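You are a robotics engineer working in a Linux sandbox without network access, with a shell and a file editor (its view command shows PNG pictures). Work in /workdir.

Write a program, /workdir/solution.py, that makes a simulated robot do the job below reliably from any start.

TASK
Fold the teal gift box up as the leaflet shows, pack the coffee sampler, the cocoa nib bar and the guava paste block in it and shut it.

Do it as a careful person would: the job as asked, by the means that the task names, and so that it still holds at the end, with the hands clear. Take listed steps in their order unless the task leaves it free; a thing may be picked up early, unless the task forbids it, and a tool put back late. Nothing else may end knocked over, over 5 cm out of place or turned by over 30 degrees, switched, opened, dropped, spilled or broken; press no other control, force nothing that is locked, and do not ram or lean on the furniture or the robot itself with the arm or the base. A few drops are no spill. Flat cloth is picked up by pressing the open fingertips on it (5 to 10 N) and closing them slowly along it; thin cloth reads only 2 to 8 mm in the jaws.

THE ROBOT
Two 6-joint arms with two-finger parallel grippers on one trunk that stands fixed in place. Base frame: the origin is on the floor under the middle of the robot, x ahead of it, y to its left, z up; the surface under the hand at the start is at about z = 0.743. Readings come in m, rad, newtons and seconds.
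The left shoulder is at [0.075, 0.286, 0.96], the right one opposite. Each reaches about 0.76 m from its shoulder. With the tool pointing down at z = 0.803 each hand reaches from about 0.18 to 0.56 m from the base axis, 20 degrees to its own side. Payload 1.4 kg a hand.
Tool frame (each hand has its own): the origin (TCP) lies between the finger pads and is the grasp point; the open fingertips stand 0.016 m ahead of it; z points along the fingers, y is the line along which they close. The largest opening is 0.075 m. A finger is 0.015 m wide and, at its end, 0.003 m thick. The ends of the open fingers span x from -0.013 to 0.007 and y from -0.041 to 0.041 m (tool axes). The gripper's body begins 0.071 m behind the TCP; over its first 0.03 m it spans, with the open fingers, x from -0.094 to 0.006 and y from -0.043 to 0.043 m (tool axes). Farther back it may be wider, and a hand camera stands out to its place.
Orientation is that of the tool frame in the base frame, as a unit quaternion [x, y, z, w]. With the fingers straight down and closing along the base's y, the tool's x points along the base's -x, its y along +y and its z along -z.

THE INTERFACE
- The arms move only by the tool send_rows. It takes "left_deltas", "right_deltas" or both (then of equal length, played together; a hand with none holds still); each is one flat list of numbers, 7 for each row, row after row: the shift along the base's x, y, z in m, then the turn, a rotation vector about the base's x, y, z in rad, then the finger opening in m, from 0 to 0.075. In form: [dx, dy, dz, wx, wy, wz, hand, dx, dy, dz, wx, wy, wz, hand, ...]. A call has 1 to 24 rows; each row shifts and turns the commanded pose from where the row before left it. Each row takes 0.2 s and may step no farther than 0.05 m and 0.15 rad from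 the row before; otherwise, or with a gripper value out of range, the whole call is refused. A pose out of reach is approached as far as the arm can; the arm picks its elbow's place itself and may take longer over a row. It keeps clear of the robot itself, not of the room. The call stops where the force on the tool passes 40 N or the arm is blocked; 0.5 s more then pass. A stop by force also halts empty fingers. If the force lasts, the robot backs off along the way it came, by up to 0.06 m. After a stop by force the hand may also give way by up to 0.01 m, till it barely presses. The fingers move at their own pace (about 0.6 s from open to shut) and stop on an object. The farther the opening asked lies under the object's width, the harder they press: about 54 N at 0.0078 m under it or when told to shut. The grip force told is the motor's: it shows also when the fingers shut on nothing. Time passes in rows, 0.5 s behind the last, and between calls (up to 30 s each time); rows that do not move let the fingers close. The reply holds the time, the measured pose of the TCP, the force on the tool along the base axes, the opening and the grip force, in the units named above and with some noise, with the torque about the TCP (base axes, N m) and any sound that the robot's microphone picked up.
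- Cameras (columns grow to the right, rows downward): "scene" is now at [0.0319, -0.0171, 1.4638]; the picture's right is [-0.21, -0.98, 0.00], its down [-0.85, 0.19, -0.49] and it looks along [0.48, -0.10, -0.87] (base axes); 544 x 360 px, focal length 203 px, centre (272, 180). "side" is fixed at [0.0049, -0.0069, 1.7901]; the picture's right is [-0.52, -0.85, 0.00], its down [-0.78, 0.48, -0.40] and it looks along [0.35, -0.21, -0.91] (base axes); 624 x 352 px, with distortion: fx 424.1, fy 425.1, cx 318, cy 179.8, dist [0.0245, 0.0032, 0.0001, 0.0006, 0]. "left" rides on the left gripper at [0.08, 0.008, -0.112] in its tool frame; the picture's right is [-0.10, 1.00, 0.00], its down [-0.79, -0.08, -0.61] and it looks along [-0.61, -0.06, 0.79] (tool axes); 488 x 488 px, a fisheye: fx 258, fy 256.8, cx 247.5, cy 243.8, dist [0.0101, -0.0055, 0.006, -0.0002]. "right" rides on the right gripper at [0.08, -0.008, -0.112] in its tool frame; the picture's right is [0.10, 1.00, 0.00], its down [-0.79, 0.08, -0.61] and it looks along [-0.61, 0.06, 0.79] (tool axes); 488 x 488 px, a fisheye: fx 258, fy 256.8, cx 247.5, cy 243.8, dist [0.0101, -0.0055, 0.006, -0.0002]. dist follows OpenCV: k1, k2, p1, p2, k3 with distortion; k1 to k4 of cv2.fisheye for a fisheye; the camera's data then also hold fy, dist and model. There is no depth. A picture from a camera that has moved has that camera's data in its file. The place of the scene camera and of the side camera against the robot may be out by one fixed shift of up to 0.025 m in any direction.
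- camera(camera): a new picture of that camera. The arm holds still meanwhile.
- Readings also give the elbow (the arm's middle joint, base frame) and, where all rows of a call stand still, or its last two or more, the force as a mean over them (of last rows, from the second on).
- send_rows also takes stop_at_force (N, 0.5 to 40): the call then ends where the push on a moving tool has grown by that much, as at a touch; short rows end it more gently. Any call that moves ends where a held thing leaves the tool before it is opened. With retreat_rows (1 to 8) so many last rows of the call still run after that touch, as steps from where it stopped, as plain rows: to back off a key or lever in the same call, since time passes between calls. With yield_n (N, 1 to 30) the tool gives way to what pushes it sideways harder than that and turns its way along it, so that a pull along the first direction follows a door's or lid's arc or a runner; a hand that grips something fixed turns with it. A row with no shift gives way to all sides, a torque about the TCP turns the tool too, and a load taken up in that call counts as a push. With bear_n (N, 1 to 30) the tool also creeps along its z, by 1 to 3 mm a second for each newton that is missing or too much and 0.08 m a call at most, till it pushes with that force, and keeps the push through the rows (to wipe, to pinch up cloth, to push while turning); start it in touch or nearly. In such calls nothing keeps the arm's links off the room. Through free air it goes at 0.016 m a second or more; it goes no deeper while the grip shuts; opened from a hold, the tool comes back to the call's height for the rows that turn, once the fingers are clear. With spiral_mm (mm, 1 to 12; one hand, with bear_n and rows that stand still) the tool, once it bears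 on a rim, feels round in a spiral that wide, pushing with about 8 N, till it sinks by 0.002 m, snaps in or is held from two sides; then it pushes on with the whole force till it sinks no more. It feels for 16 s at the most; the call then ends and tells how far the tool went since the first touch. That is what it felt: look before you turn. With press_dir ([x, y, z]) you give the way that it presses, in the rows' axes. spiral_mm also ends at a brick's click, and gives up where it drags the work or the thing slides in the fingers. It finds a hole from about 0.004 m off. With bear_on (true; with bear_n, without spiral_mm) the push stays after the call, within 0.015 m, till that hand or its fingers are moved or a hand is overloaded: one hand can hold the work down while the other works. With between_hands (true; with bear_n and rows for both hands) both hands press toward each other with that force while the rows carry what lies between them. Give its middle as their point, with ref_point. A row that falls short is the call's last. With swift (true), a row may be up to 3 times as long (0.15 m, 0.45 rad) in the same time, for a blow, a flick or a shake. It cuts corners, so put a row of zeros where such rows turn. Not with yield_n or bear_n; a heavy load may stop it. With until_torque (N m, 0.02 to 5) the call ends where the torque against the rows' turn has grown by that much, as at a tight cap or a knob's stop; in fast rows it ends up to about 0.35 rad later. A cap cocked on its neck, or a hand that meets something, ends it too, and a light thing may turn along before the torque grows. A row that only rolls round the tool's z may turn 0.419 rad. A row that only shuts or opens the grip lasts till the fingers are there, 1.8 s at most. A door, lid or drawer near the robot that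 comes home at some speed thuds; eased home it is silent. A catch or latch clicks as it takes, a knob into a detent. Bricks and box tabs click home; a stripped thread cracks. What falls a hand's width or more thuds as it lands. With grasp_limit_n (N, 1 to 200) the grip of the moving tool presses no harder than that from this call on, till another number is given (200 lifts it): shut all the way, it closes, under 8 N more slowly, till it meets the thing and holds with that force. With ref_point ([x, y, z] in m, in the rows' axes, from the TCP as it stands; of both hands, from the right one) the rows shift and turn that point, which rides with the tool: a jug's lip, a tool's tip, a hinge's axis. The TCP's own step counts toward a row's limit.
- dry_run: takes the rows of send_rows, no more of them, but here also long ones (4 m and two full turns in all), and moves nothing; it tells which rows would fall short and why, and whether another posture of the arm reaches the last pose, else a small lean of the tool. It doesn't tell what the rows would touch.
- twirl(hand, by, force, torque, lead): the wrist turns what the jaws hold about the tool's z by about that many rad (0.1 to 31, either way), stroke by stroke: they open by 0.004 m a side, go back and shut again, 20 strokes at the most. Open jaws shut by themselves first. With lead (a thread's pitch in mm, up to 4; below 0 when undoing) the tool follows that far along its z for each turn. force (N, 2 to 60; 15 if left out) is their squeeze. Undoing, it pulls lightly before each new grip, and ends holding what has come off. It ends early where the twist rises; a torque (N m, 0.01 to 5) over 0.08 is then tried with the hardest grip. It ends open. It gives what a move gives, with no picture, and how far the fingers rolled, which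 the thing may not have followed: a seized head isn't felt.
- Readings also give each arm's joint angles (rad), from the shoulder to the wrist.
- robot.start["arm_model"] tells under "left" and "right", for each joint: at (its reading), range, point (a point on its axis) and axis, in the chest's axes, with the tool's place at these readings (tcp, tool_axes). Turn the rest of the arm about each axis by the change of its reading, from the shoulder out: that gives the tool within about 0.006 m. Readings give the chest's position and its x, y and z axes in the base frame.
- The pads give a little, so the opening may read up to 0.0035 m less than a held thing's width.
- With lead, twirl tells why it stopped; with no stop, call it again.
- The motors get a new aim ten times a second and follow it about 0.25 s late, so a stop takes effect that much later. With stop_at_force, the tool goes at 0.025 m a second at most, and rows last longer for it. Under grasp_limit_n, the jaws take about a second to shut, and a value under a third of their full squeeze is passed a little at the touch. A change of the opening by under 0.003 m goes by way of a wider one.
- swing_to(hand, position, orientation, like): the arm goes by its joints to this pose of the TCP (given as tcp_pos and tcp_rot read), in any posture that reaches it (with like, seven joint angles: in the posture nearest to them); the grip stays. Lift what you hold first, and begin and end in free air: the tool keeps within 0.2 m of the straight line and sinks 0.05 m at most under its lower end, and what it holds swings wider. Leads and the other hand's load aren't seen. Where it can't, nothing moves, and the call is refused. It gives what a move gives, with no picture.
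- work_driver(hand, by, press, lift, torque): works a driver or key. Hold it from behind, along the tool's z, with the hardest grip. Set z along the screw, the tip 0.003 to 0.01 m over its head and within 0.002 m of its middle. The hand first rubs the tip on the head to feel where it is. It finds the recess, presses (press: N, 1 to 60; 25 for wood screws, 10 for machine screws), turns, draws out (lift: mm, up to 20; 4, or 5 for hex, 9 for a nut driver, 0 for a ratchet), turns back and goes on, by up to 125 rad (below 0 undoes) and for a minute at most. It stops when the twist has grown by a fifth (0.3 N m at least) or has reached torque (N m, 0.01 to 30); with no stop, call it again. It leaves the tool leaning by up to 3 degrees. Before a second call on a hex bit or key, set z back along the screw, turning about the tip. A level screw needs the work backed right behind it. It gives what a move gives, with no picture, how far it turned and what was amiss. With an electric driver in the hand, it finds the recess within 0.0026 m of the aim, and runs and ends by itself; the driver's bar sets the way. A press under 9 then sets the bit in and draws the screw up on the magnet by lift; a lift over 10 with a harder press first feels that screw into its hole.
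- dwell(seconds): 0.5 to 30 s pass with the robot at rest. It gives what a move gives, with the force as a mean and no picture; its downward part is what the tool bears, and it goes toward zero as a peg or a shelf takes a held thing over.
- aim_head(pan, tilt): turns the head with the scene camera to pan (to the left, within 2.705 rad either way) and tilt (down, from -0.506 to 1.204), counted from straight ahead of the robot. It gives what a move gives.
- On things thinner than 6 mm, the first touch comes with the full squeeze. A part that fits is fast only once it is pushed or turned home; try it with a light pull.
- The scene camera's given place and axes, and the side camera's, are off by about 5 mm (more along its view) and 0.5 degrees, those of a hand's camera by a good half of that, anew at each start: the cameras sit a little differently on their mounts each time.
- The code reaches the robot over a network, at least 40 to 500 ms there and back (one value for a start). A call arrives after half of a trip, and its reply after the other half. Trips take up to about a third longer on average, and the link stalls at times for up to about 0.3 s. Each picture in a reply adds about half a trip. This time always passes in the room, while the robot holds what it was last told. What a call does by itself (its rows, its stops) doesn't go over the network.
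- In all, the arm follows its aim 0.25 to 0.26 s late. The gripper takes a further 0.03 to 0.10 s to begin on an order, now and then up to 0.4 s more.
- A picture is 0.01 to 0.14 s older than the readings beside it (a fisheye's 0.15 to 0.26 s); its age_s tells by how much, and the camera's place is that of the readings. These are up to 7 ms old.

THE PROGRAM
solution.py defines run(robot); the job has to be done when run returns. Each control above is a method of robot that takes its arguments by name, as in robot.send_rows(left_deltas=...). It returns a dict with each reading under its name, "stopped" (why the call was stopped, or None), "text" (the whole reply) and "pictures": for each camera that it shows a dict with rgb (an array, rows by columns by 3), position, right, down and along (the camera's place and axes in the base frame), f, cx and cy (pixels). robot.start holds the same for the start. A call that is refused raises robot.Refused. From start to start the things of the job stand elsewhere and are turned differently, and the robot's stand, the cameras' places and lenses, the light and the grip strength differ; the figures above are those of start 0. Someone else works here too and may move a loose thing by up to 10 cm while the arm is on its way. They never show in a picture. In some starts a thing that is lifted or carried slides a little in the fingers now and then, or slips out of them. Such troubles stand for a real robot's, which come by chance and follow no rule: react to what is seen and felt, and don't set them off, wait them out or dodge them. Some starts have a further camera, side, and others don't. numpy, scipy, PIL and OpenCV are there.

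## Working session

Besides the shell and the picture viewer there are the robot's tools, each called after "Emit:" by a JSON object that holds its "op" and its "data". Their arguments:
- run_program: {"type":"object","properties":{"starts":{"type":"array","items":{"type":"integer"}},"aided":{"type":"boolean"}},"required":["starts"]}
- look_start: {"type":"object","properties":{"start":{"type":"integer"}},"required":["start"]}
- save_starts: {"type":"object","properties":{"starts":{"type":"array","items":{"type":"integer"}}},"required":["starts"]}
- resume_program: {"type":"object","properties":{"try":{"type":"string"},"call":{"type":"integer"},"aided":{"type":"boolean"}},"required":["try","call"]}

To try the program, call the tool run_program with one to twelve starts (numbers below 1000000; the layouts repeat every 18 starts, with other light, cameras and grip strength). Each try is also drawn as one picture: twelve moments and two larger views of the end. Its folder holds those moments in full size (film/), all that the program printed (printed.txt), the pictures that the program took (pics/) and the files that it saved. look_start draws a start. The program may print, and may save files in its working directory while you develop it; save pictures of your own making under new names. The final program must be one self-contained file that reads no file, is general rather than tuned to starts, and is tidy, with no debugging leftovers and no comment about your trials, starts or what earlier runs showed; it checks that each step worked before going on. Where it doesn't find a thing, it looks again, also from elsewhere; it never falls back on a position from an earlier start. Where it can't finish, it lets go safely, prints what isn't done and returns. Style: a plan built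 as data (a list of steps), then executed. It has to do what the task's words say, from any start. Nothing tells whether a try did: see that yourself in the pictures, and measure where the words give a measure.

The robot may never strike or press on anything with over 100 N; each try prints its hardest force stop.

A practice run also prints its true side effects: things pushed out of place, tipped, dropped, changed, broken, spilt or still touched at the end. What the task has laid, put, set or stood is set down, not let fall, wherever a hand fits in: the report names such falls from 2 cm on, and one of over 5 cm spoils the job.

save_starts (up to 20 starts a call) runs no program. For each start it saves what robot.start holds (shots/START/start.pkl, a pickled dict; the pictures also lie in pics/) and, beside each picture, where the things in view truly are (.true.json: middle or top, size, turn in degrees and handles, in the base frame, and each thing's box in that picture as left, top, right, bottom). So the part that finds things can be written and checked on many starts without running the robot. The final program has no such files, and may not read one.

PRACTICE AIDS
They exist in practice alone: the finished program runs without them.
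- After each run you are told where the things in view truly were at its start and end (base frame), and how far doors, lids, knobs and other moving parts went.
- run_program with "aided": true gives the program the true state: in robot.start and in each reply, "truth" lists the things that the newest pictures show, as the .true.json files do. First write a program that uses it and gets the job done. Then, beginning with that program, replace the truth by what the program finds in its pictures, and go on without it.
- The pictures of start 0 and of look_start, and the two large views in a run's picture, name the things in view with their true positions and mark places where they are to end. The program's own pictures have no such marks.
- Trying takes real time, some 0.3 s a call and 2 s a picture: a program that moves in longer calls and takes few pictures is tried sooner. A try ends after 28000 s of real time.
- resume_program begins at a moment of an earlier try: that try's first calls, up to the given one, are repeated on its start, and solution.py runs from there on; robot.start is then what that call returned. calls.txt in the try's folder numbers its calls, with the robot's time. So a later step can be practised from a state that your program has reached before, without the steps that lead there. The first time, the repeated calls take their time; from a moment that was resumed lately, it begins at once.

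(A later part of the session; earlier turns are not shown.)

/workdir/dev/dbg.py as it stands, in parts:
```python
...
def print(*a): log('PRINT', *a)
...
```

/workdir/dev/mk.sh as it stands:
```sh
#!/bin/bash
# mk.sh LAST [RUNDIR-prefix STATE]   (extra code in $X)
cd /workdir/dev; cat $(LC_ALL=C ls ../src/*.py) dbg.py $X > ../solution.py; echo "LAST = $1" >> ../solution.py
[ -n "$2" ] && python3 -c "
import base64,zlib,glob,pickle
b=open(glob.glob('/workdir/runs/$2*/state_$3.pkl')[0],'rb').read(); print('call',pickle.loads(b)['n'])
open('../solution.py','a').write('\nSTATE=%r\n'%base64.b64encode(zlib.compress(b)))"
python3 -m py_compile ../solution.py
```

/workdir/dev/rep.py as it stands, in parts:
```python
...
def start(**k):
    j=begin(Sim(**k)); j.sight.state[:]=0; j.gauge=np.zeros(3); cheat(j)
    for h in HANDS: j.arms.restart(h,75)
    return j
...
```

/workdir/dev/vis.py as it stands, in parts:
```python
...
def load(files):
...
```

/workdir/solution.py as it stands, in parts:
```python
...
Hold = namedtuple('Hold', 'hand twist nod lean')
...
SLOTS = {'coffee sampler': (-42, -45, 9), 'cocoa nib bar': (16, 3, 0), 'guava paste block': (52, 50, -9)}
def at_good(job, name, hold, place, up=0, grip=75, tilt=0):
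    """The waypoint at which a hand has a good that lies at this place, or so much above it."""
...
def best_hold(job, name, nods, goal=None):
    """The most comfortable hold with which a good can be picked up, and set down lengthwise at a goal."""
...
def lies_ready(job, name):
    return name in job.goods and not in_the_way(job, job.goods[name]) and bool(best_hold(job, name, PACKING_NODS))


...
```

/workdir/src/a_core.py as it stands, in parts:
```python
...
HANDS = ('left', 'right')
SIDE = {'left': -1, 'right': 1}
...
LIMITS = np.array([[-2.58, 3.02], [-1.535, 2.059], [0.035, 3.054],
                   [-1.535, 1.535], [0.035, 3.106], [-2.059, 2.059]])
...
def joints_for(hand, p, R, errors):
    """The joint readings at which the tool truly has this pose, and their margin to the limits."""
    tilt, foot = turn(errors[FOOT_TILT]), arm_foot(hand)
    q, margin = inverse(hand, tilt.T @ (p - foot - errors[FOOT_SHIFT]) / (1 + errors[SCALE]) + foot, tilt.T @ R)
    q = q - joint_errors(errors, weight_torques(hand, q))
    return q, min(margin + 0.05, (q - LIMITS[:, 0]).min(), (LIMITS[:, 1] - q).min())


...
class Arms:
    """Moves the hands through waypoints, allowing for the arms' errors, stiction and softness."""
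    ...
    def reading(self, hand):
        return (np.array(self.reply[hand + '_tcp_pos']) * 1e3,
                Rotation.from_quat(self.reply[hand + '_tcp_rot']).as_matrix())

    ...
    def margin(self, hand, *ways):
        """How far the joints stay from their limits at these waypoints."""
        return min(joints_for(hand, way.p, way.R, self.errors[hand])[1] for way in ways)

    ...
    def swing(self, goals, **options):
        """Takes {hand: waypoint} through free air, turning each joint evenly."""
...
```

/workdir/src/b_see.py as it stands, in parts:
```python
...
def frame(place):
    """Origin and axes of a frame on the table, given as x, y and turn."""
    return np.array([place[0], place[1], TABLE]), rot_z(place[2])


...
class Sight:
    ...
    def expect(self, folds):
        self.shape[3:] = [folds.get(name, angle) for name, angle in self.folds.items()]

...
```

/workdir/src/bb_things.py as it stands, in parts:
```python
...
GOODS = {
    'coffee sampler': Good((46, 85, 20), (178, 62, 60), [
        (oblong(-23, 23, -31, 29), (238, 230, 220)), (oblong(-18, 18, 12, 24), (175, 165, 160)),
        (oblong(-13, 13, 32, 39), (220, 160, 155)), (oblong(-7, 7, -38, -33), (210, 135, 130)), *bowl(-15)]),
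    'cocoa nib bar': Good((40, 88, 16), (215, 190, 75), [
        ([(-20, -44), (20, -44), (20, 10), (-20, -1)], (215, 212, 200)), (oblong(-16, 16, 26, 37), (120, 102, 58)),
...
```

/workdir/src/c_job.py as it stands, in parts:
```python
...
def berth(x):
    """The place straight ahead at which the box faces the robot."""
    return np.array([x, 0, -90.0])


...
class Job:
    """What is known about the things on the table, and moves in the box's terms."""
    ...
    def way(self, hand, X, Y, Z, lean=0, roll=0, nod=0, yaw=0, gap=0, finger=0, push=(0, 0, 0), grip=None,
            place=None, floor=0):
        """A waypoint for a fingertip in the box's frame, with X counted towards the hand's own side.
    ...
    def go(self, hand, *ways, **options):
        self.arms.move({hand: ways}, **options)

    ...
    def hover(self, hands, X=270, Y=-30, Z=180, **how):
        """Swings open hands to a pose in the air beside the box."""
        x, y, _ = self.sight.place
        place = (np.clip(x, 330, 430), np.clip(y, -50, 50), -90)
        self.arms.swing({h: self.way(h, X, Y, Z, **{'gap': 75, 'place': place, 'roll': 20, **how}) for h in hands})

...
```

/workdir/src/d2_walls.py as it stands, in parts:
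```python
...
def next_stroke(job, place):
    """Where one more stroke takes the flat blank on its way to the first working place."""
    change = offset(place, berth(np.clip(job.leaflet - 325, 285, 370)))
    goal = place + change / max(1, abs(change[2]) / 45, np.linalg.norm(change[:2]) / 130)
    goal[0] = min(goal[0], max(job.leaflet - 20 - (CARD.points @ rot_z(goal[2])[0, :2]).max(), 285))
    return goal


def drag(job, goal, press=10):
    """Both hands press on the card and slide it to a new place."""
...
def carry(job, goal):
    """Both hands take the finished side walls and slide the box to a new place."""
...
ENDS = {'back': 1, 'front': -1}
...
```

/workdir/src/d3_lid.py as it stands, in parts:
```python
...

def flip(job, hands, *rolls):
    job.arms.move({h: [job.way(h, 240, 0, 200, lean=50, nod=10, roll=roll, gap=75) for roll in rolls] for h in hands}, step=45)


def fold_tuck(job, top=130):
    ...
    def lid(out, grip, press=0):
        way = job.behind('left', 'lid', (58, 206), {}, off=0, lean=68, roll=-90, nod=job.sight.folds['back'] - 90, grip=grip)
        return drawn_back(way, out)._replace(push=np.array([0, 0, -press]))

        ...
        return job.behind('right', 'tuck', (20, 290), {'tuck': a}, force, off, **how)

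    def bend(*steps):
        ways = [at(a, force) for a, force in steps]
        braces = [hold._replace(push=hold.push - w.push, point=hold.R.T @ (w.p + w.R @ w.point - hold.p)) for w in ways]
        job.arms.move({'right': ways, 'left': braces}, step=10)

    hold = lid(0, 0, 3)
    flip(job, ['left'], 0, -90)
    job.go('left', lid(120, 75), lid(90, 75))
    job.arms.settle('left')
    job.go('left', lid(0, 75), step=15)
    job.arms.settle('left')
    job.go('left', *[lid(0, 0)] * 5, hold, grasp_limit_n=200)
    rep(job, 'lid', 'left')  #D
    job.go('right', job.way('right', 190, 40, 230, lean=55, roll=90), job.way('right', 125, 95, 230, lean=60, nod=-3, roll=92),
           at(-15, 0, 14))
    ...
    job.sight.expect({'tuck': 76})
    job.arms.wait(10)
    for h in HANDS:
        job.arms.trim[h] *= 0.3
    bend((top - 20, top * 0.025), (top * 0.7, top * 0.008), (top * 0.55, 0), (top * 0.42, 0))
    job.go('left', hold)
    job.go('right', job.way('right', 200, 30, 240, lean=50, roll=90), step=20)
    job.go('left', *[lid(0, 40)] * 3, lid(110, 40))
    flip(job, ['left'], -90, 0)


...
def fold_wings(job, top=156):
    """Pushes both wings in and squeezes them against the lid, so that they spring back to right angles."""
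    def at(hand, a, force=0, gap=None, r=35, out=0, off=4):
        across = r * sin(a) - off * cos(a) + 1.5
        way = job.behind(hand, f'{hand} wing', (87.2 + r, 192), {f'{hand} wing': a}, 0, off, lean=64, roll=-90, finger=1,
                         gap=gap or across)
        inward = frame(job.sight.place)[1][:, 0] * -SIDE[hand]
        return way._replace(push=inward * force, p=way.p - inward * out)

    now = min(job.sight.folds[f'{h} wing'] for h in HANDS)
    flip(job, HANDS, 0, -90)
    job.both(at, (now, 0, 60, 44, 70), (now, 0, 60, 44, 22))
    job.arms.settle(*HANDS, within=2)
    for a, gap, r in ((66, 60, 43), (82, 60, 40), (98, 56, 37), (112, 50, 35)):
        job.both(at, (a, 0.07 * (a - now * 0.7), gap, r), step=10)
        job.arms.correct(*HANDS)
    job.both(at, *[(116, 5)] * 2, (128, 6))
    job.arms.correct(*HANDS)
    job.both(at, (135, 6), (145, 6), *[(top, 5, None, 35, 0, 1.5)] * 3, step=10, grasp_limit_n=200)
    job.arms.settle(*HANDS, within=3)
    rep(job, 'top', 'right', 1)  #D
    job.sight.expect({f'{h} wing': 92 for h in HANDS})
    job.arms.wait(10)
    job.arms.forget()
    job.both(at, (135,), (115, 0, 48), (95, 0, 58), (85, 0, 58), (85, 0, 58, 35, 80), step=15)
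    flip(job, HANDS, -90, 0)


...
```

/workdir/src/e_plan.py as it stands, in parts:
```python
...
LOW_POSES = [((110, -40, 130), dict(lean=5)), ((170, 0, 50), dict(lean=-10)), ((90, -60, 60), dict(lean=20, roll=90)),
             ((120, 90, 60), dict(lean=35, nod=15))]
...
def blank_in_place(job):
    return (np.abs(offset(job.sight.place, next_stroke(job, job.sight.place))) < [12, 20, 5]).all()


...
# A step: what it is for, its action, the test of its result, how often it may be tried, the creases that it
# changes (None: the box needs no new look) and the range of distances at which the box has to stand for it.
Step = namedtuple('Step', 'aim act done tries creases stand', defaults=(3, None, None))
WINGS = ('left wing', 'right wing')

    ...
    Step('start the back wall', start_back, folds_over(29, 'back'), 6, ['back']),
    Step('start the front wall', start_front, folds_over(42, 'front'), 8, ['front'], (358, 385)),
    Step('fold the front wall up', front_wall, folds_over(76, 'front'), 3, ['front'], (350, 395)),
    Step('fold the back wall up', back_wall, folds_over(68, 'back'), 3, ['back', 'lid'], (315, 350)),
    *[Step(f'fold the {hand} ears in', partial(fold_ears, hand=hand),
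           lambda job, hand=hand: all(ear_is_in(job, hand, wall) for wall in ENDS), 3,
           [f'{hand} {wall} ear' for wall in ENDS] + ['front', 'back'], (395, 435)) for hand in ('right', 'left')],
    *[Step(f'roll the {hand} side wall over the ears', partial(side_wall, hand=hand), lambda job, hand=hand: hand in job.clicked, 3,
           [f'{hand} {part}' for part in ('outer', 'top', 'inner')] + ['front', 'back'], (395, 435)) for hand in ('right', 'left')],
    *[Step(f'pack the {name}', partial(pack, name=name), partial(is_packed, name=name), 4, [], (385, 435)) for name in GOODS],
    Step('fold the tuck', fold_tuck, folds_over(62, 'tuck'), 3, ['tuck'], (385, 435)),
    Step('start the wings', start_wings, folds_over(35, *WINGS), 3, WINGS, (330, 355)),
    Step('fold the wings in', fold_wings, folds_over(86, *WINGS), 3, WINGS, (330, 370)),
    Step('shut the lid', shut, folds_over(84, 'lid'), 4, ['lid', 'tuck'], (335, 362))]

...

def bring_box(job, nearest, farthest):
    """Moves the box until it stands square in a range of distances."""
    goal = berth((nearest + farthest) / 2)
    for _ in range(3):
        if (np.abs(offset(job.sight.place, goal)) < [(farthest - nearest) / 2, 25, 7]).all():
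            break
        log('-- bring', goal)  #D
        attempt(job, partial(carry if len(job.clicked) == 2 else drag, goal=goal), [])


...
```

```bash
cd /workdir/dev; cat > null.py <<'E'
import glob,pickle,sys,json
exec(''.join(open(f).read() for f in sorted(glob.glob('/workdir/src/*.py'))))
np.set_printoptions(precision=2, suppress=True, linewidth=220, legacy='1.25')
def nop(*a,**k): pass
log=rep=tab=snap=gauge=compare=true_good=nop
W=[]
def note_margin(arms,h,ways):
    w=min(ways,key=lambda w:arms.margin(h,w)); f=sys._getframe(); names=[]
    while f and len(names)<6: names.append(f.f_code.co_name); f=f.f_back
    q=joints_for(h,w.p,w.R,arms.errors[h])[0]; k=np.argmin(np.minimum(q-LIMITS[:,0],LIMITS[:,1]-q))
    W.append((arms.margin(h,w),h[0],f"j{k+1}{'-' if q[k]-LIMITS[k,0]<LIMITS[k,1]-q[k] else '+'}",len(W))); raise Done(ways)
class Done(Exception): pass
_move=Arms.move
def move(self,paths,**k):
    for h in paths:
        try: _move(self,{h:paths[h]},step=30)
        except Done as d: self.way[h]=d.args[0][-1]
Arms.move=move; Arms.pose=lambda s,h: s.way[h][:2] if h in s.way else s.reading(h); Arms.wait=nop; Arms.opening=lambda s,h: s.way[h].grip if h in s.way else 75
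class R: start=pickle.load(open('/workdir/shots/4/start.pkl','rb'))
UP={'front':88,'back':84}; EARS={**UP,**{f'{h} {w} ear':88 for h in HANDS for w in ENDS}}; DONE={**EARS,**{f'{h} {p}':90 for h in HANDS for p in('outer','top','inner')}}
def trial(f,folds,place,clicked=()):
    j=Job(R); j.sight.place[:]=place; j.sight.expect(folds); j.clicked=set(clicked); j.hover(HANDS,300,-20,170); W.clear(); f(j); return min(W)
def scan(name,f,folds,clicked=(),cs=range(290,451,20)):
    print(f'{name:10s}',' '.join('%5.2f%s%s'%min(trial(f,folds,(c,y,-90+a),clicked) for y,a in((0,0),(20,6),(-20,-6),(20,-6),(-20,6)))[:3] for c in cs))
def packing(j):
    for n,(e,s,t) in SLOTS.items():
        h='right' if n[0]=='g' else 'left'; o,B=frame(j.sight.place)
        at=lambda X,up: at_good(j,n,Hold(h,0,24,0),np.r_[o[:2]+B[:2,:2]@[X,2],j.sight.place[2]],up+3,0,t)
        j.arms.swing({h:at(SIDE[h]*250,45)}); j.go(h,at(SIDE[h]*190,90),at(e,90),at(s,0),at(s,107))
E
cat > n1.py <<'E'
exec(open('null.py').read())
print(' '*10,' '.join(f'{c:9d}' for c in range(290,451,20)))
scan('look',lambda j:(j.hover(HANDS,165,-10,170,lean=25,roll=80),j.hover(HANDS,300,-20,170)),{})
scan('measure',lambda j:[j.arms.move({h:[j.way(h,*a,gap=75,**k)] for h in HANDS}) for a,k in LOW_POSES],{})
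scan('side',partial(start_side_flap,hand='left'),{}); scan('back',start_back,{}); scan('front',start_front,{})
scan('fwall',front_wall,{'front':50}); scan('bwall',back_wall,{'back':32}); scan('bwall65',back_wall,{'back':62})
scan('drag',lambda j:drag(j,berth(410)),UP)
scan('ears',partial(fold_ears,hand='left'),UP); scan('rollr',partial(side_wall,hand='right'),{**EARS,'back':70,'front':80}); scan('rolll',partial(side_wall,hand='left'),EARS,['right'])
scan('carry',lambda j:carry(j,berth(400)),DONE); scan('pack',packing,DONE); scan('tuck',fold_tuck,DONE); scan('wings1',start_wings,DONE); scan('wings2',fold_wings,{**DONE,'left wing':50,'right wing':50}); scan('shut',shut,{**DONE,'tuck':76})
E
time python3 n1.py
```

```text
                 290       310       330       350       370       390       410       430       450
look        0.42lj4+  0.42lj4+  0.42lj4+  0.41rj4+  0.39lj4+  0.37lj4+  0.34lj4+  0.30lj4+  0.30lj4+
measure     0.44lj4+  0.44lj4+  0.44lj4+  0.43lj4+  0.41lj4+  0.39lj4+  0.36lj4+  0.32lj4+  0.31lj4+
side        0.32lj4+  0.29lj4+  0.26lj4+  0.22lj4+  0.17lj4+  0.11lj4+  0.10lj4+  0.09lj4+  0.09lj4+
back        0.38lj4+  0.38lj4+  0.36rj4+  0.29rj4+  0.20rj4+  0.06rj4+ -0.20rj4+ -0.62rj4+ -1.05rj4+
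front       0.14lj4+  0.12lj4+  0.09lj4+  0.10lj4+  0.09lj4+  0.08lj4+  0.09lj4+  0.08lj4+  0.06lj4+
fwall       0.14lj3+  0.17lj4+  0.17lj4+  0.17lj4+  0.17lj4+  0.17lj4+  0.17lj4+  0.17lj4+  0.17lj4+
bwall       0.05rj6-  0.05lj4-  0.05lj4-  0.05lj4-  0.05lj4- -0.01lj4+ -0.20rj4+ -0.62rj4+ -1.05rj4+
bwall65     0.05rj6-  0.05lj4-  0.05lj4-  0.05rj4-  0.05lj4- -0.01lj4+ -0.23lj4+ -0.40lj4+ -0.90lj4+
drag        0.35lj3+  0.42lj3+  0.49lj3+  0.51lj4+  0.50lj4+  0.48lj4+  0.45lj4+  0.42lj4+  0.40lj4+
ears       -0.25lj3+ -0.25lj3+ -0.21lj3+ -0.16lj3+ -0.10lj3+ -0.03lj3+  0.04lj3+  0.12lj3+ -0.22lj4+
rollr       0.23rj3+  0.30rj3+  0.38rj3+  0.40rj4+  0.37rj4+  0.34rj4+  0.29rj4+  0.24rj4+  0.18rj4+
rolll       0.23lj3+  0.30lj3+  0.38lj3+  0.40lj4+  0.37lj4+  0.34lj4+  0.29lj4+  0.24lj4+  0.18lj4+
carry       0.52lj4+  0.52rj4+  0.52lj4+  0.51lj4+  0.50lj4+  0.48lj4+  0.45lj4+  0.42lj4+  0.42lj4+
pack        0.27lj3+  0.34lj3+  0.41lj3+  0.49lj3+  0.50lj4+  0.48lj4+  0.45lj4+  0.42lj4+  0.41lj4+
tuck       -0.34lj6+ -0.31lj6+ -0.29lj6+ -0.26lj6+ -0.24lj6+ -0.22lj6+ -0.34rj4+ -0.51lj4+ -0.93rj4+
wings1     -0.12lj6- -0.09lj6- -0.07lj6- -0.04lj6- -0.02lj6- -0.00rj6- -0.02lj4+ -0.14rj4+ -0.35lj4+
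wings2     -0.26lj6+ -0.23lj6+ -0.21lj6+ -0.18lj6+ -0.16lj6+ -0.14rj6+ -0.13lj6+ -0.16lj4+ -0.33lj4+
shut        0.03lj3+  0.08lj3+  0.07rj4+ -0.07rj4+ -0.30rj4+ -0.66rj4+ -1.10rj4+ -1.56rj4+ -2.03rj4+
real	0m56.131s
user	0m55.731s
sys	0m0.138s
```

```bash
cd /workdir/dev; python3 - <<'E'
s=open('../src/d3_lid.py').read()
s=s.replace('''def flip(job, hands, *rolls):
    job.arms.move({h: [job.way(h, 240, 0, 200, lean=50, nod=10, roll=roll, gap=75) for roll in rolls] for h in hands}, step=45)
''','''def flip(job, hands, roll):
    """Turns hands about their fingers, well clear of the lid."""
    job.hover(hands, 240, 0, 200, lean=50, nod=10, roll=roll)
''')
s=s.replace("flip(job, ['left'], 0, -90)","flip(job, ['left'], -65)").replace("flip(job, ['left'], -90, 0)","flip(job, ['left'], -65)").replace("flip(job, HANDS, 0, -90)","flip(job, HANDS, -65)").replace("flip(job, HANDS, -90, 0)","flip(job, HANDS, -65)")
s=s.replace("    flip(job, ['left'], -65)\n\n\ndef start","    flip(job, ['left'], -65)\n    flip(job, ['left'], 60)\n\n\ndef start").replace("    flip(job, HANDS, -65)\n\n\ndef shut","    flip(job, HANDS, -65)\n    flip(job, HANDS, 60)\n\n\ndef shut")
open('../src/d3_lid.py','w').write(s)
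s=open('../src/d2_walls.py').read().replace('job.leaflet - 325, 285, 370','job.leaflet - 325, 285, 330'); open('../src/d2_walls.py','w').write(s)
E
cat > n1.py <<'E'
exec(open('null.py').read())
cs=range(310,411,10)
for y,a in((0,0),(10,3),(-10,-3),(10,-3),(-10,3)):
  print(y,a)
  for name,f,folds in(('tuck',fold_tuck,DONE),('wings1',start_wings,DONE),('wings2',fold_wings,{**DONE,'left wing':50,'right wing':50}),('shut',shut,{**DONE,'tuck':76})):
    print(f'{name:7s}',' '.join('%5.2f%s%s%02d'%trial(f,folds,(c,y,-90+a)) for c in cs[::2]))
E
python3 n1.py
cat > n2.py <<'E'
exec(open('null.py').read())
for k in range(18):
    T={}
    for f in glob.glob(f'/workdir/shots/{k}/**/*.true.json',recursive=True):
        for t in json.load(open(f))['things']: T[t['name']]=t
    j=Job(R); P=lambda n:np.array([T[n]['centre'][0]*1e3,T[n]['centre'][1]*1e3,T[n]['yaw']]); j.sight.place[:]=P('teal gift box'); j.goods={n:P(n) for n in GOODS}
    j.leaflet=[655,690,690,640,680,665,755,610,760,725,615,605,665,800,630,710,830,735][k]; out=[]
    for n in GOODS:
        if lies_ready(j,n): out.append('ready'); continue
        h=best_hold(j,n,range(-10,51,10),(400,np.sign(j.goods[n][1])*410)); out.append(h and h[1:])
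    p=j.sight.place.copy(); st=[]
    while not blank_in_place(j): g=next_stroke(j,j.sight.place); W.clear(); drag(j,g); j.sight.place[:]=g; st.append((g.round().tolist(),round(min(W)[0],2)))
    print(k,out,st)
E
python3 n2.py
```

```text
0 0
tuck     0.03lj6+02  0.05lj6+02  0.07lj6+02  0.09lj6+02  0.11lj6+02  0.13lj6+02
wings1   0.08lj3+10  0.14lj3+10  0.18rj6-01  0.20lj6-12  0.22lj6-00  0.24lj6-00
wings2   0.06lj6+14  0.08rj6+15  0.10lj6+14  0.12lj6+14  0.14lj6+14  0.15rj6+15
shut     0.16lj3+01  0.23lj3+01  0.17rj4+00  0.04rj4+00 -0.19rj4+00 -0.49rj4+00
10 3
tuck    -0.01lj6+02  0.01lj6+02  0.02lj6+02  0.04lj6+02  0.06lj6+02  0.07lj6+02
wings1   0.04lj3+10  0.10lj3+10  0.13lj6-00  0.15lj6-00  0.17lj6-00  0.19lj6-00
wings2   0.02lj6+14  0.04lj6+14  0.06lj6+14  0.08lj6+14  0.09lj6+14  0.10lj6+14
shut     0.12lj3+01  0.18lj3+01  0.07rj4+00 -0.15rj4+00 -0.35rj4+00 -0.79rj4+00
-10 -3
tuck     0.07lj6+02  0.10lj6+02  0.12lj6+02  0.15lj6+02  0.14lj4+01  0.07lj4+01
wings1   0.04rj3+11  0.10rj3+11  0.13rj6-01  0.15rj6-01  0.17rj6-13  0.19rj6-13
wings2   0.02rj6+15  0.04rj6+15  0.06rj6+15  0.08rj6+15  0.09rj6+15  0.10rj6+15
shut     0.21lj3+12  0.26rj3+08  0.25rj4+00  0.15rj4+00  0.00rj4+00 -0.20rj4+00
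10 -3
tuck     0.22lj6+02  0.18lj4+01  0.14lj4+01  0.09lj4+01  0.03lj4+01 -0.05lj4+01
wings1   0.07rj3+11  0.10lj6-00  0.13lj6-00  0.15lj6-00  0.17lj6-00  0.18lj4+02
wings2  -0.09rj6+15 -0.07rj6+15 -0.05rj6+15 -0.03rj6+15 -0.01rj6+15  0.01rj6+15
shut     0.18lj3+01  0.25lj3+01  0.27rj4+00  0.16rj4+00 -0.02rj4+00 -0.30rj4+00
-10 3
tuck    -0.15lj6+02 -0.13lj6+02 -0.10lj6+02 -0.08lj6+02 -0.06lj6+02 -0.05lj6+02
wings1   0.07lj3+10  0.10rj6-01  0.13rj6-01  0.15rj6-01  0.17rj6-01  0.18rj4+03
wings2  -0.09lj6+14 -0.07lj6+14 -0.05lj6+14 -0.03lj6+14 -0.01lj6+14  0.01lj6+14
shut     0.15lj3+01  0.17rj4+00  0.06rj4+00 -0.09rj4+00 -0.25rj4+00 -0.67rj4+00
0 [(180, 20, 0), (0, 30, 0), 'ready'] [([330.0, 0.0, -90.0], 0.16)]
1 [(180, 30, 0), 'ready', (180, 30, 0)] [([330.0, 0.0, -90.0], 0.14)]
2 ['ready', (180, 30, 0), (0, 30, 0)] [([330.0, 0.0, -90.0], 0.16)]
3 [(180, 20, 0), (180, 30, 0), 'ready'] [([315.0, 0.0, -90.0], 0.16)]
4 [(0, 30, 0), 'ready', 'ready'] [([330.0, 0.0, -90.0], 0.15)]
5 [(180, 20, 0), (180, 30, 0), (180, 20, 0)] [([330.0, 0.0, -90.0], 0.15)]
6 ['ready', 'ready', (180, 20, 0)] [([331.0, 1.0, -90.0], 0.11)]
7 [(180, 30, 0), (0, 30, 0), 'ready'] [([285.0, -11.0, -86.0], 0.14)]
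8 [(180, 30, 0), 'ready', 'ready'] [([336.0, 3.0, -92.0], 0.11)]
9 [(180, 30, 0), 'ready', (0, 30, 0)] [([330.0, 0.0, -90.0], 0.15)]
10 [(0, 30, 0), (0, 30, 0), (0, 10, 0)] [([290.0, 0.0, -90.0], 0.16)]
11 [(0, 20, 0), (0, 30, 0), (180, 30, 0)] [([284.0, -8.0, -92.0], 0.15)]
12 [(180, 20, 0), (0, 30, 0), (180, 30, 0)] [([330.0, 0.0, -90.0], 0.12)]
13 [(180, 30, 0), (0, 30, 0), (180, 30, 0)] [([473.0, -3.0, 170.0], 0.12), ([409.0, -2.0, 215.0], 0.41), ([344.0, -0.0, 260.0], 0.38), ([330.0, 0.0, 270.0], 0.62)]
14 ['ready', (180, 10, 0), (0, 30, 0)] [([382.0, 44.0, 28.0], 0.11), ([353.0, 27.0, -17.0], 0.42), ([310.0, 10.0, -62.0], 0.52), ([305.0, 0.0, -90.0], 0.65)]
15 [(180, 30, 0), (180, 30, 0), (0, 30, 0)] [([329.0, -6.0, -90.0], 0.17)]
16 [(0, 30, 0), 'ready', 'ready'] [([330.0, 0.0, -90.0], 0.12)]
17 [(180, 30, 0), (0, 30, 0), (180, 30, 0)] [([330.0, 0.0, -90.0], 0.13)]
```

```bash
cd /workdir/dev; python3 - <<'E'
s=open('../src/e_plan.py').read()
s=s.replace("and the range of distances at which the box has to stand for it.","and where the box has to stand for it.")
s=s.replace("WINGS = (","""
# Where the box has to stand: its distance from the robot, and by how much its x, y and turn may be off.
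FOR_FRONT, FOR_BACK = (370, (14, 25, 7)), (332, (20, 25, 7))
FOR_SIDES, FOR_LID = (415, (18, 25, 7)), (347, (10, 10, 3))
WINGS = (""")
s=s.replace('(358, 385)','FOR_FRONT').replace('(350, 395)','FOR_FRONT').replace('(315, 350)','FOR_BACK').replace('(395, 435)','FOR_SIDES').replace("4, [], (385, 435))","4, [], (385, (55, 35, 12)))")
for o in('(385, 435)','(330, 355)','(330, 370)','(335, 362)'): s=s.replace(o,'FOR_LID')
s=s.replace('''def bring_box(job, nearest, farthest):
    """Moves the box until it stands square in a range of distances."""
    goal = berth((nearest + farthest) / 2)''','''def bring_box(job, distance, leeway):
    """Moves the box until it stands square at this distance."""
    goal = berth(distance)''').replace("[(farthest - nearest) / 2, 25, 7]","leeway")
open('../src/e_plan.py','w').write(s)
E
./mk.sh 99; cat > lg.sh <<'E'
#!/bin/bash
# lg.sh RUNPREFIX [from-step [to-step]]
for d in /workdir/runs/$1*; do echo "#### $(basename $d)"; awk -v a="${2:-0}" -v b="${3:-99}" '/^== /{s=$2+0} s>=a && s<=b' $d/log.txt | cut -c1-${W:-190}; done
E
cat > sm.sh <<'E'
#!/bin/bash
# summary
for d in /workdir/runs/$1*; do echo "#### $(basename $d) $(grep '^== ' $d/log.txt | awk '{print $2}' | tr '\n' ' ')"; grep -E '^(TROUBLE|EXC|FINISHED|end t|let_go)' $d/log.txt | cut -c1-${W:-170}; done
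E
chmod +x sm.sh
```

```text
(no output)
```

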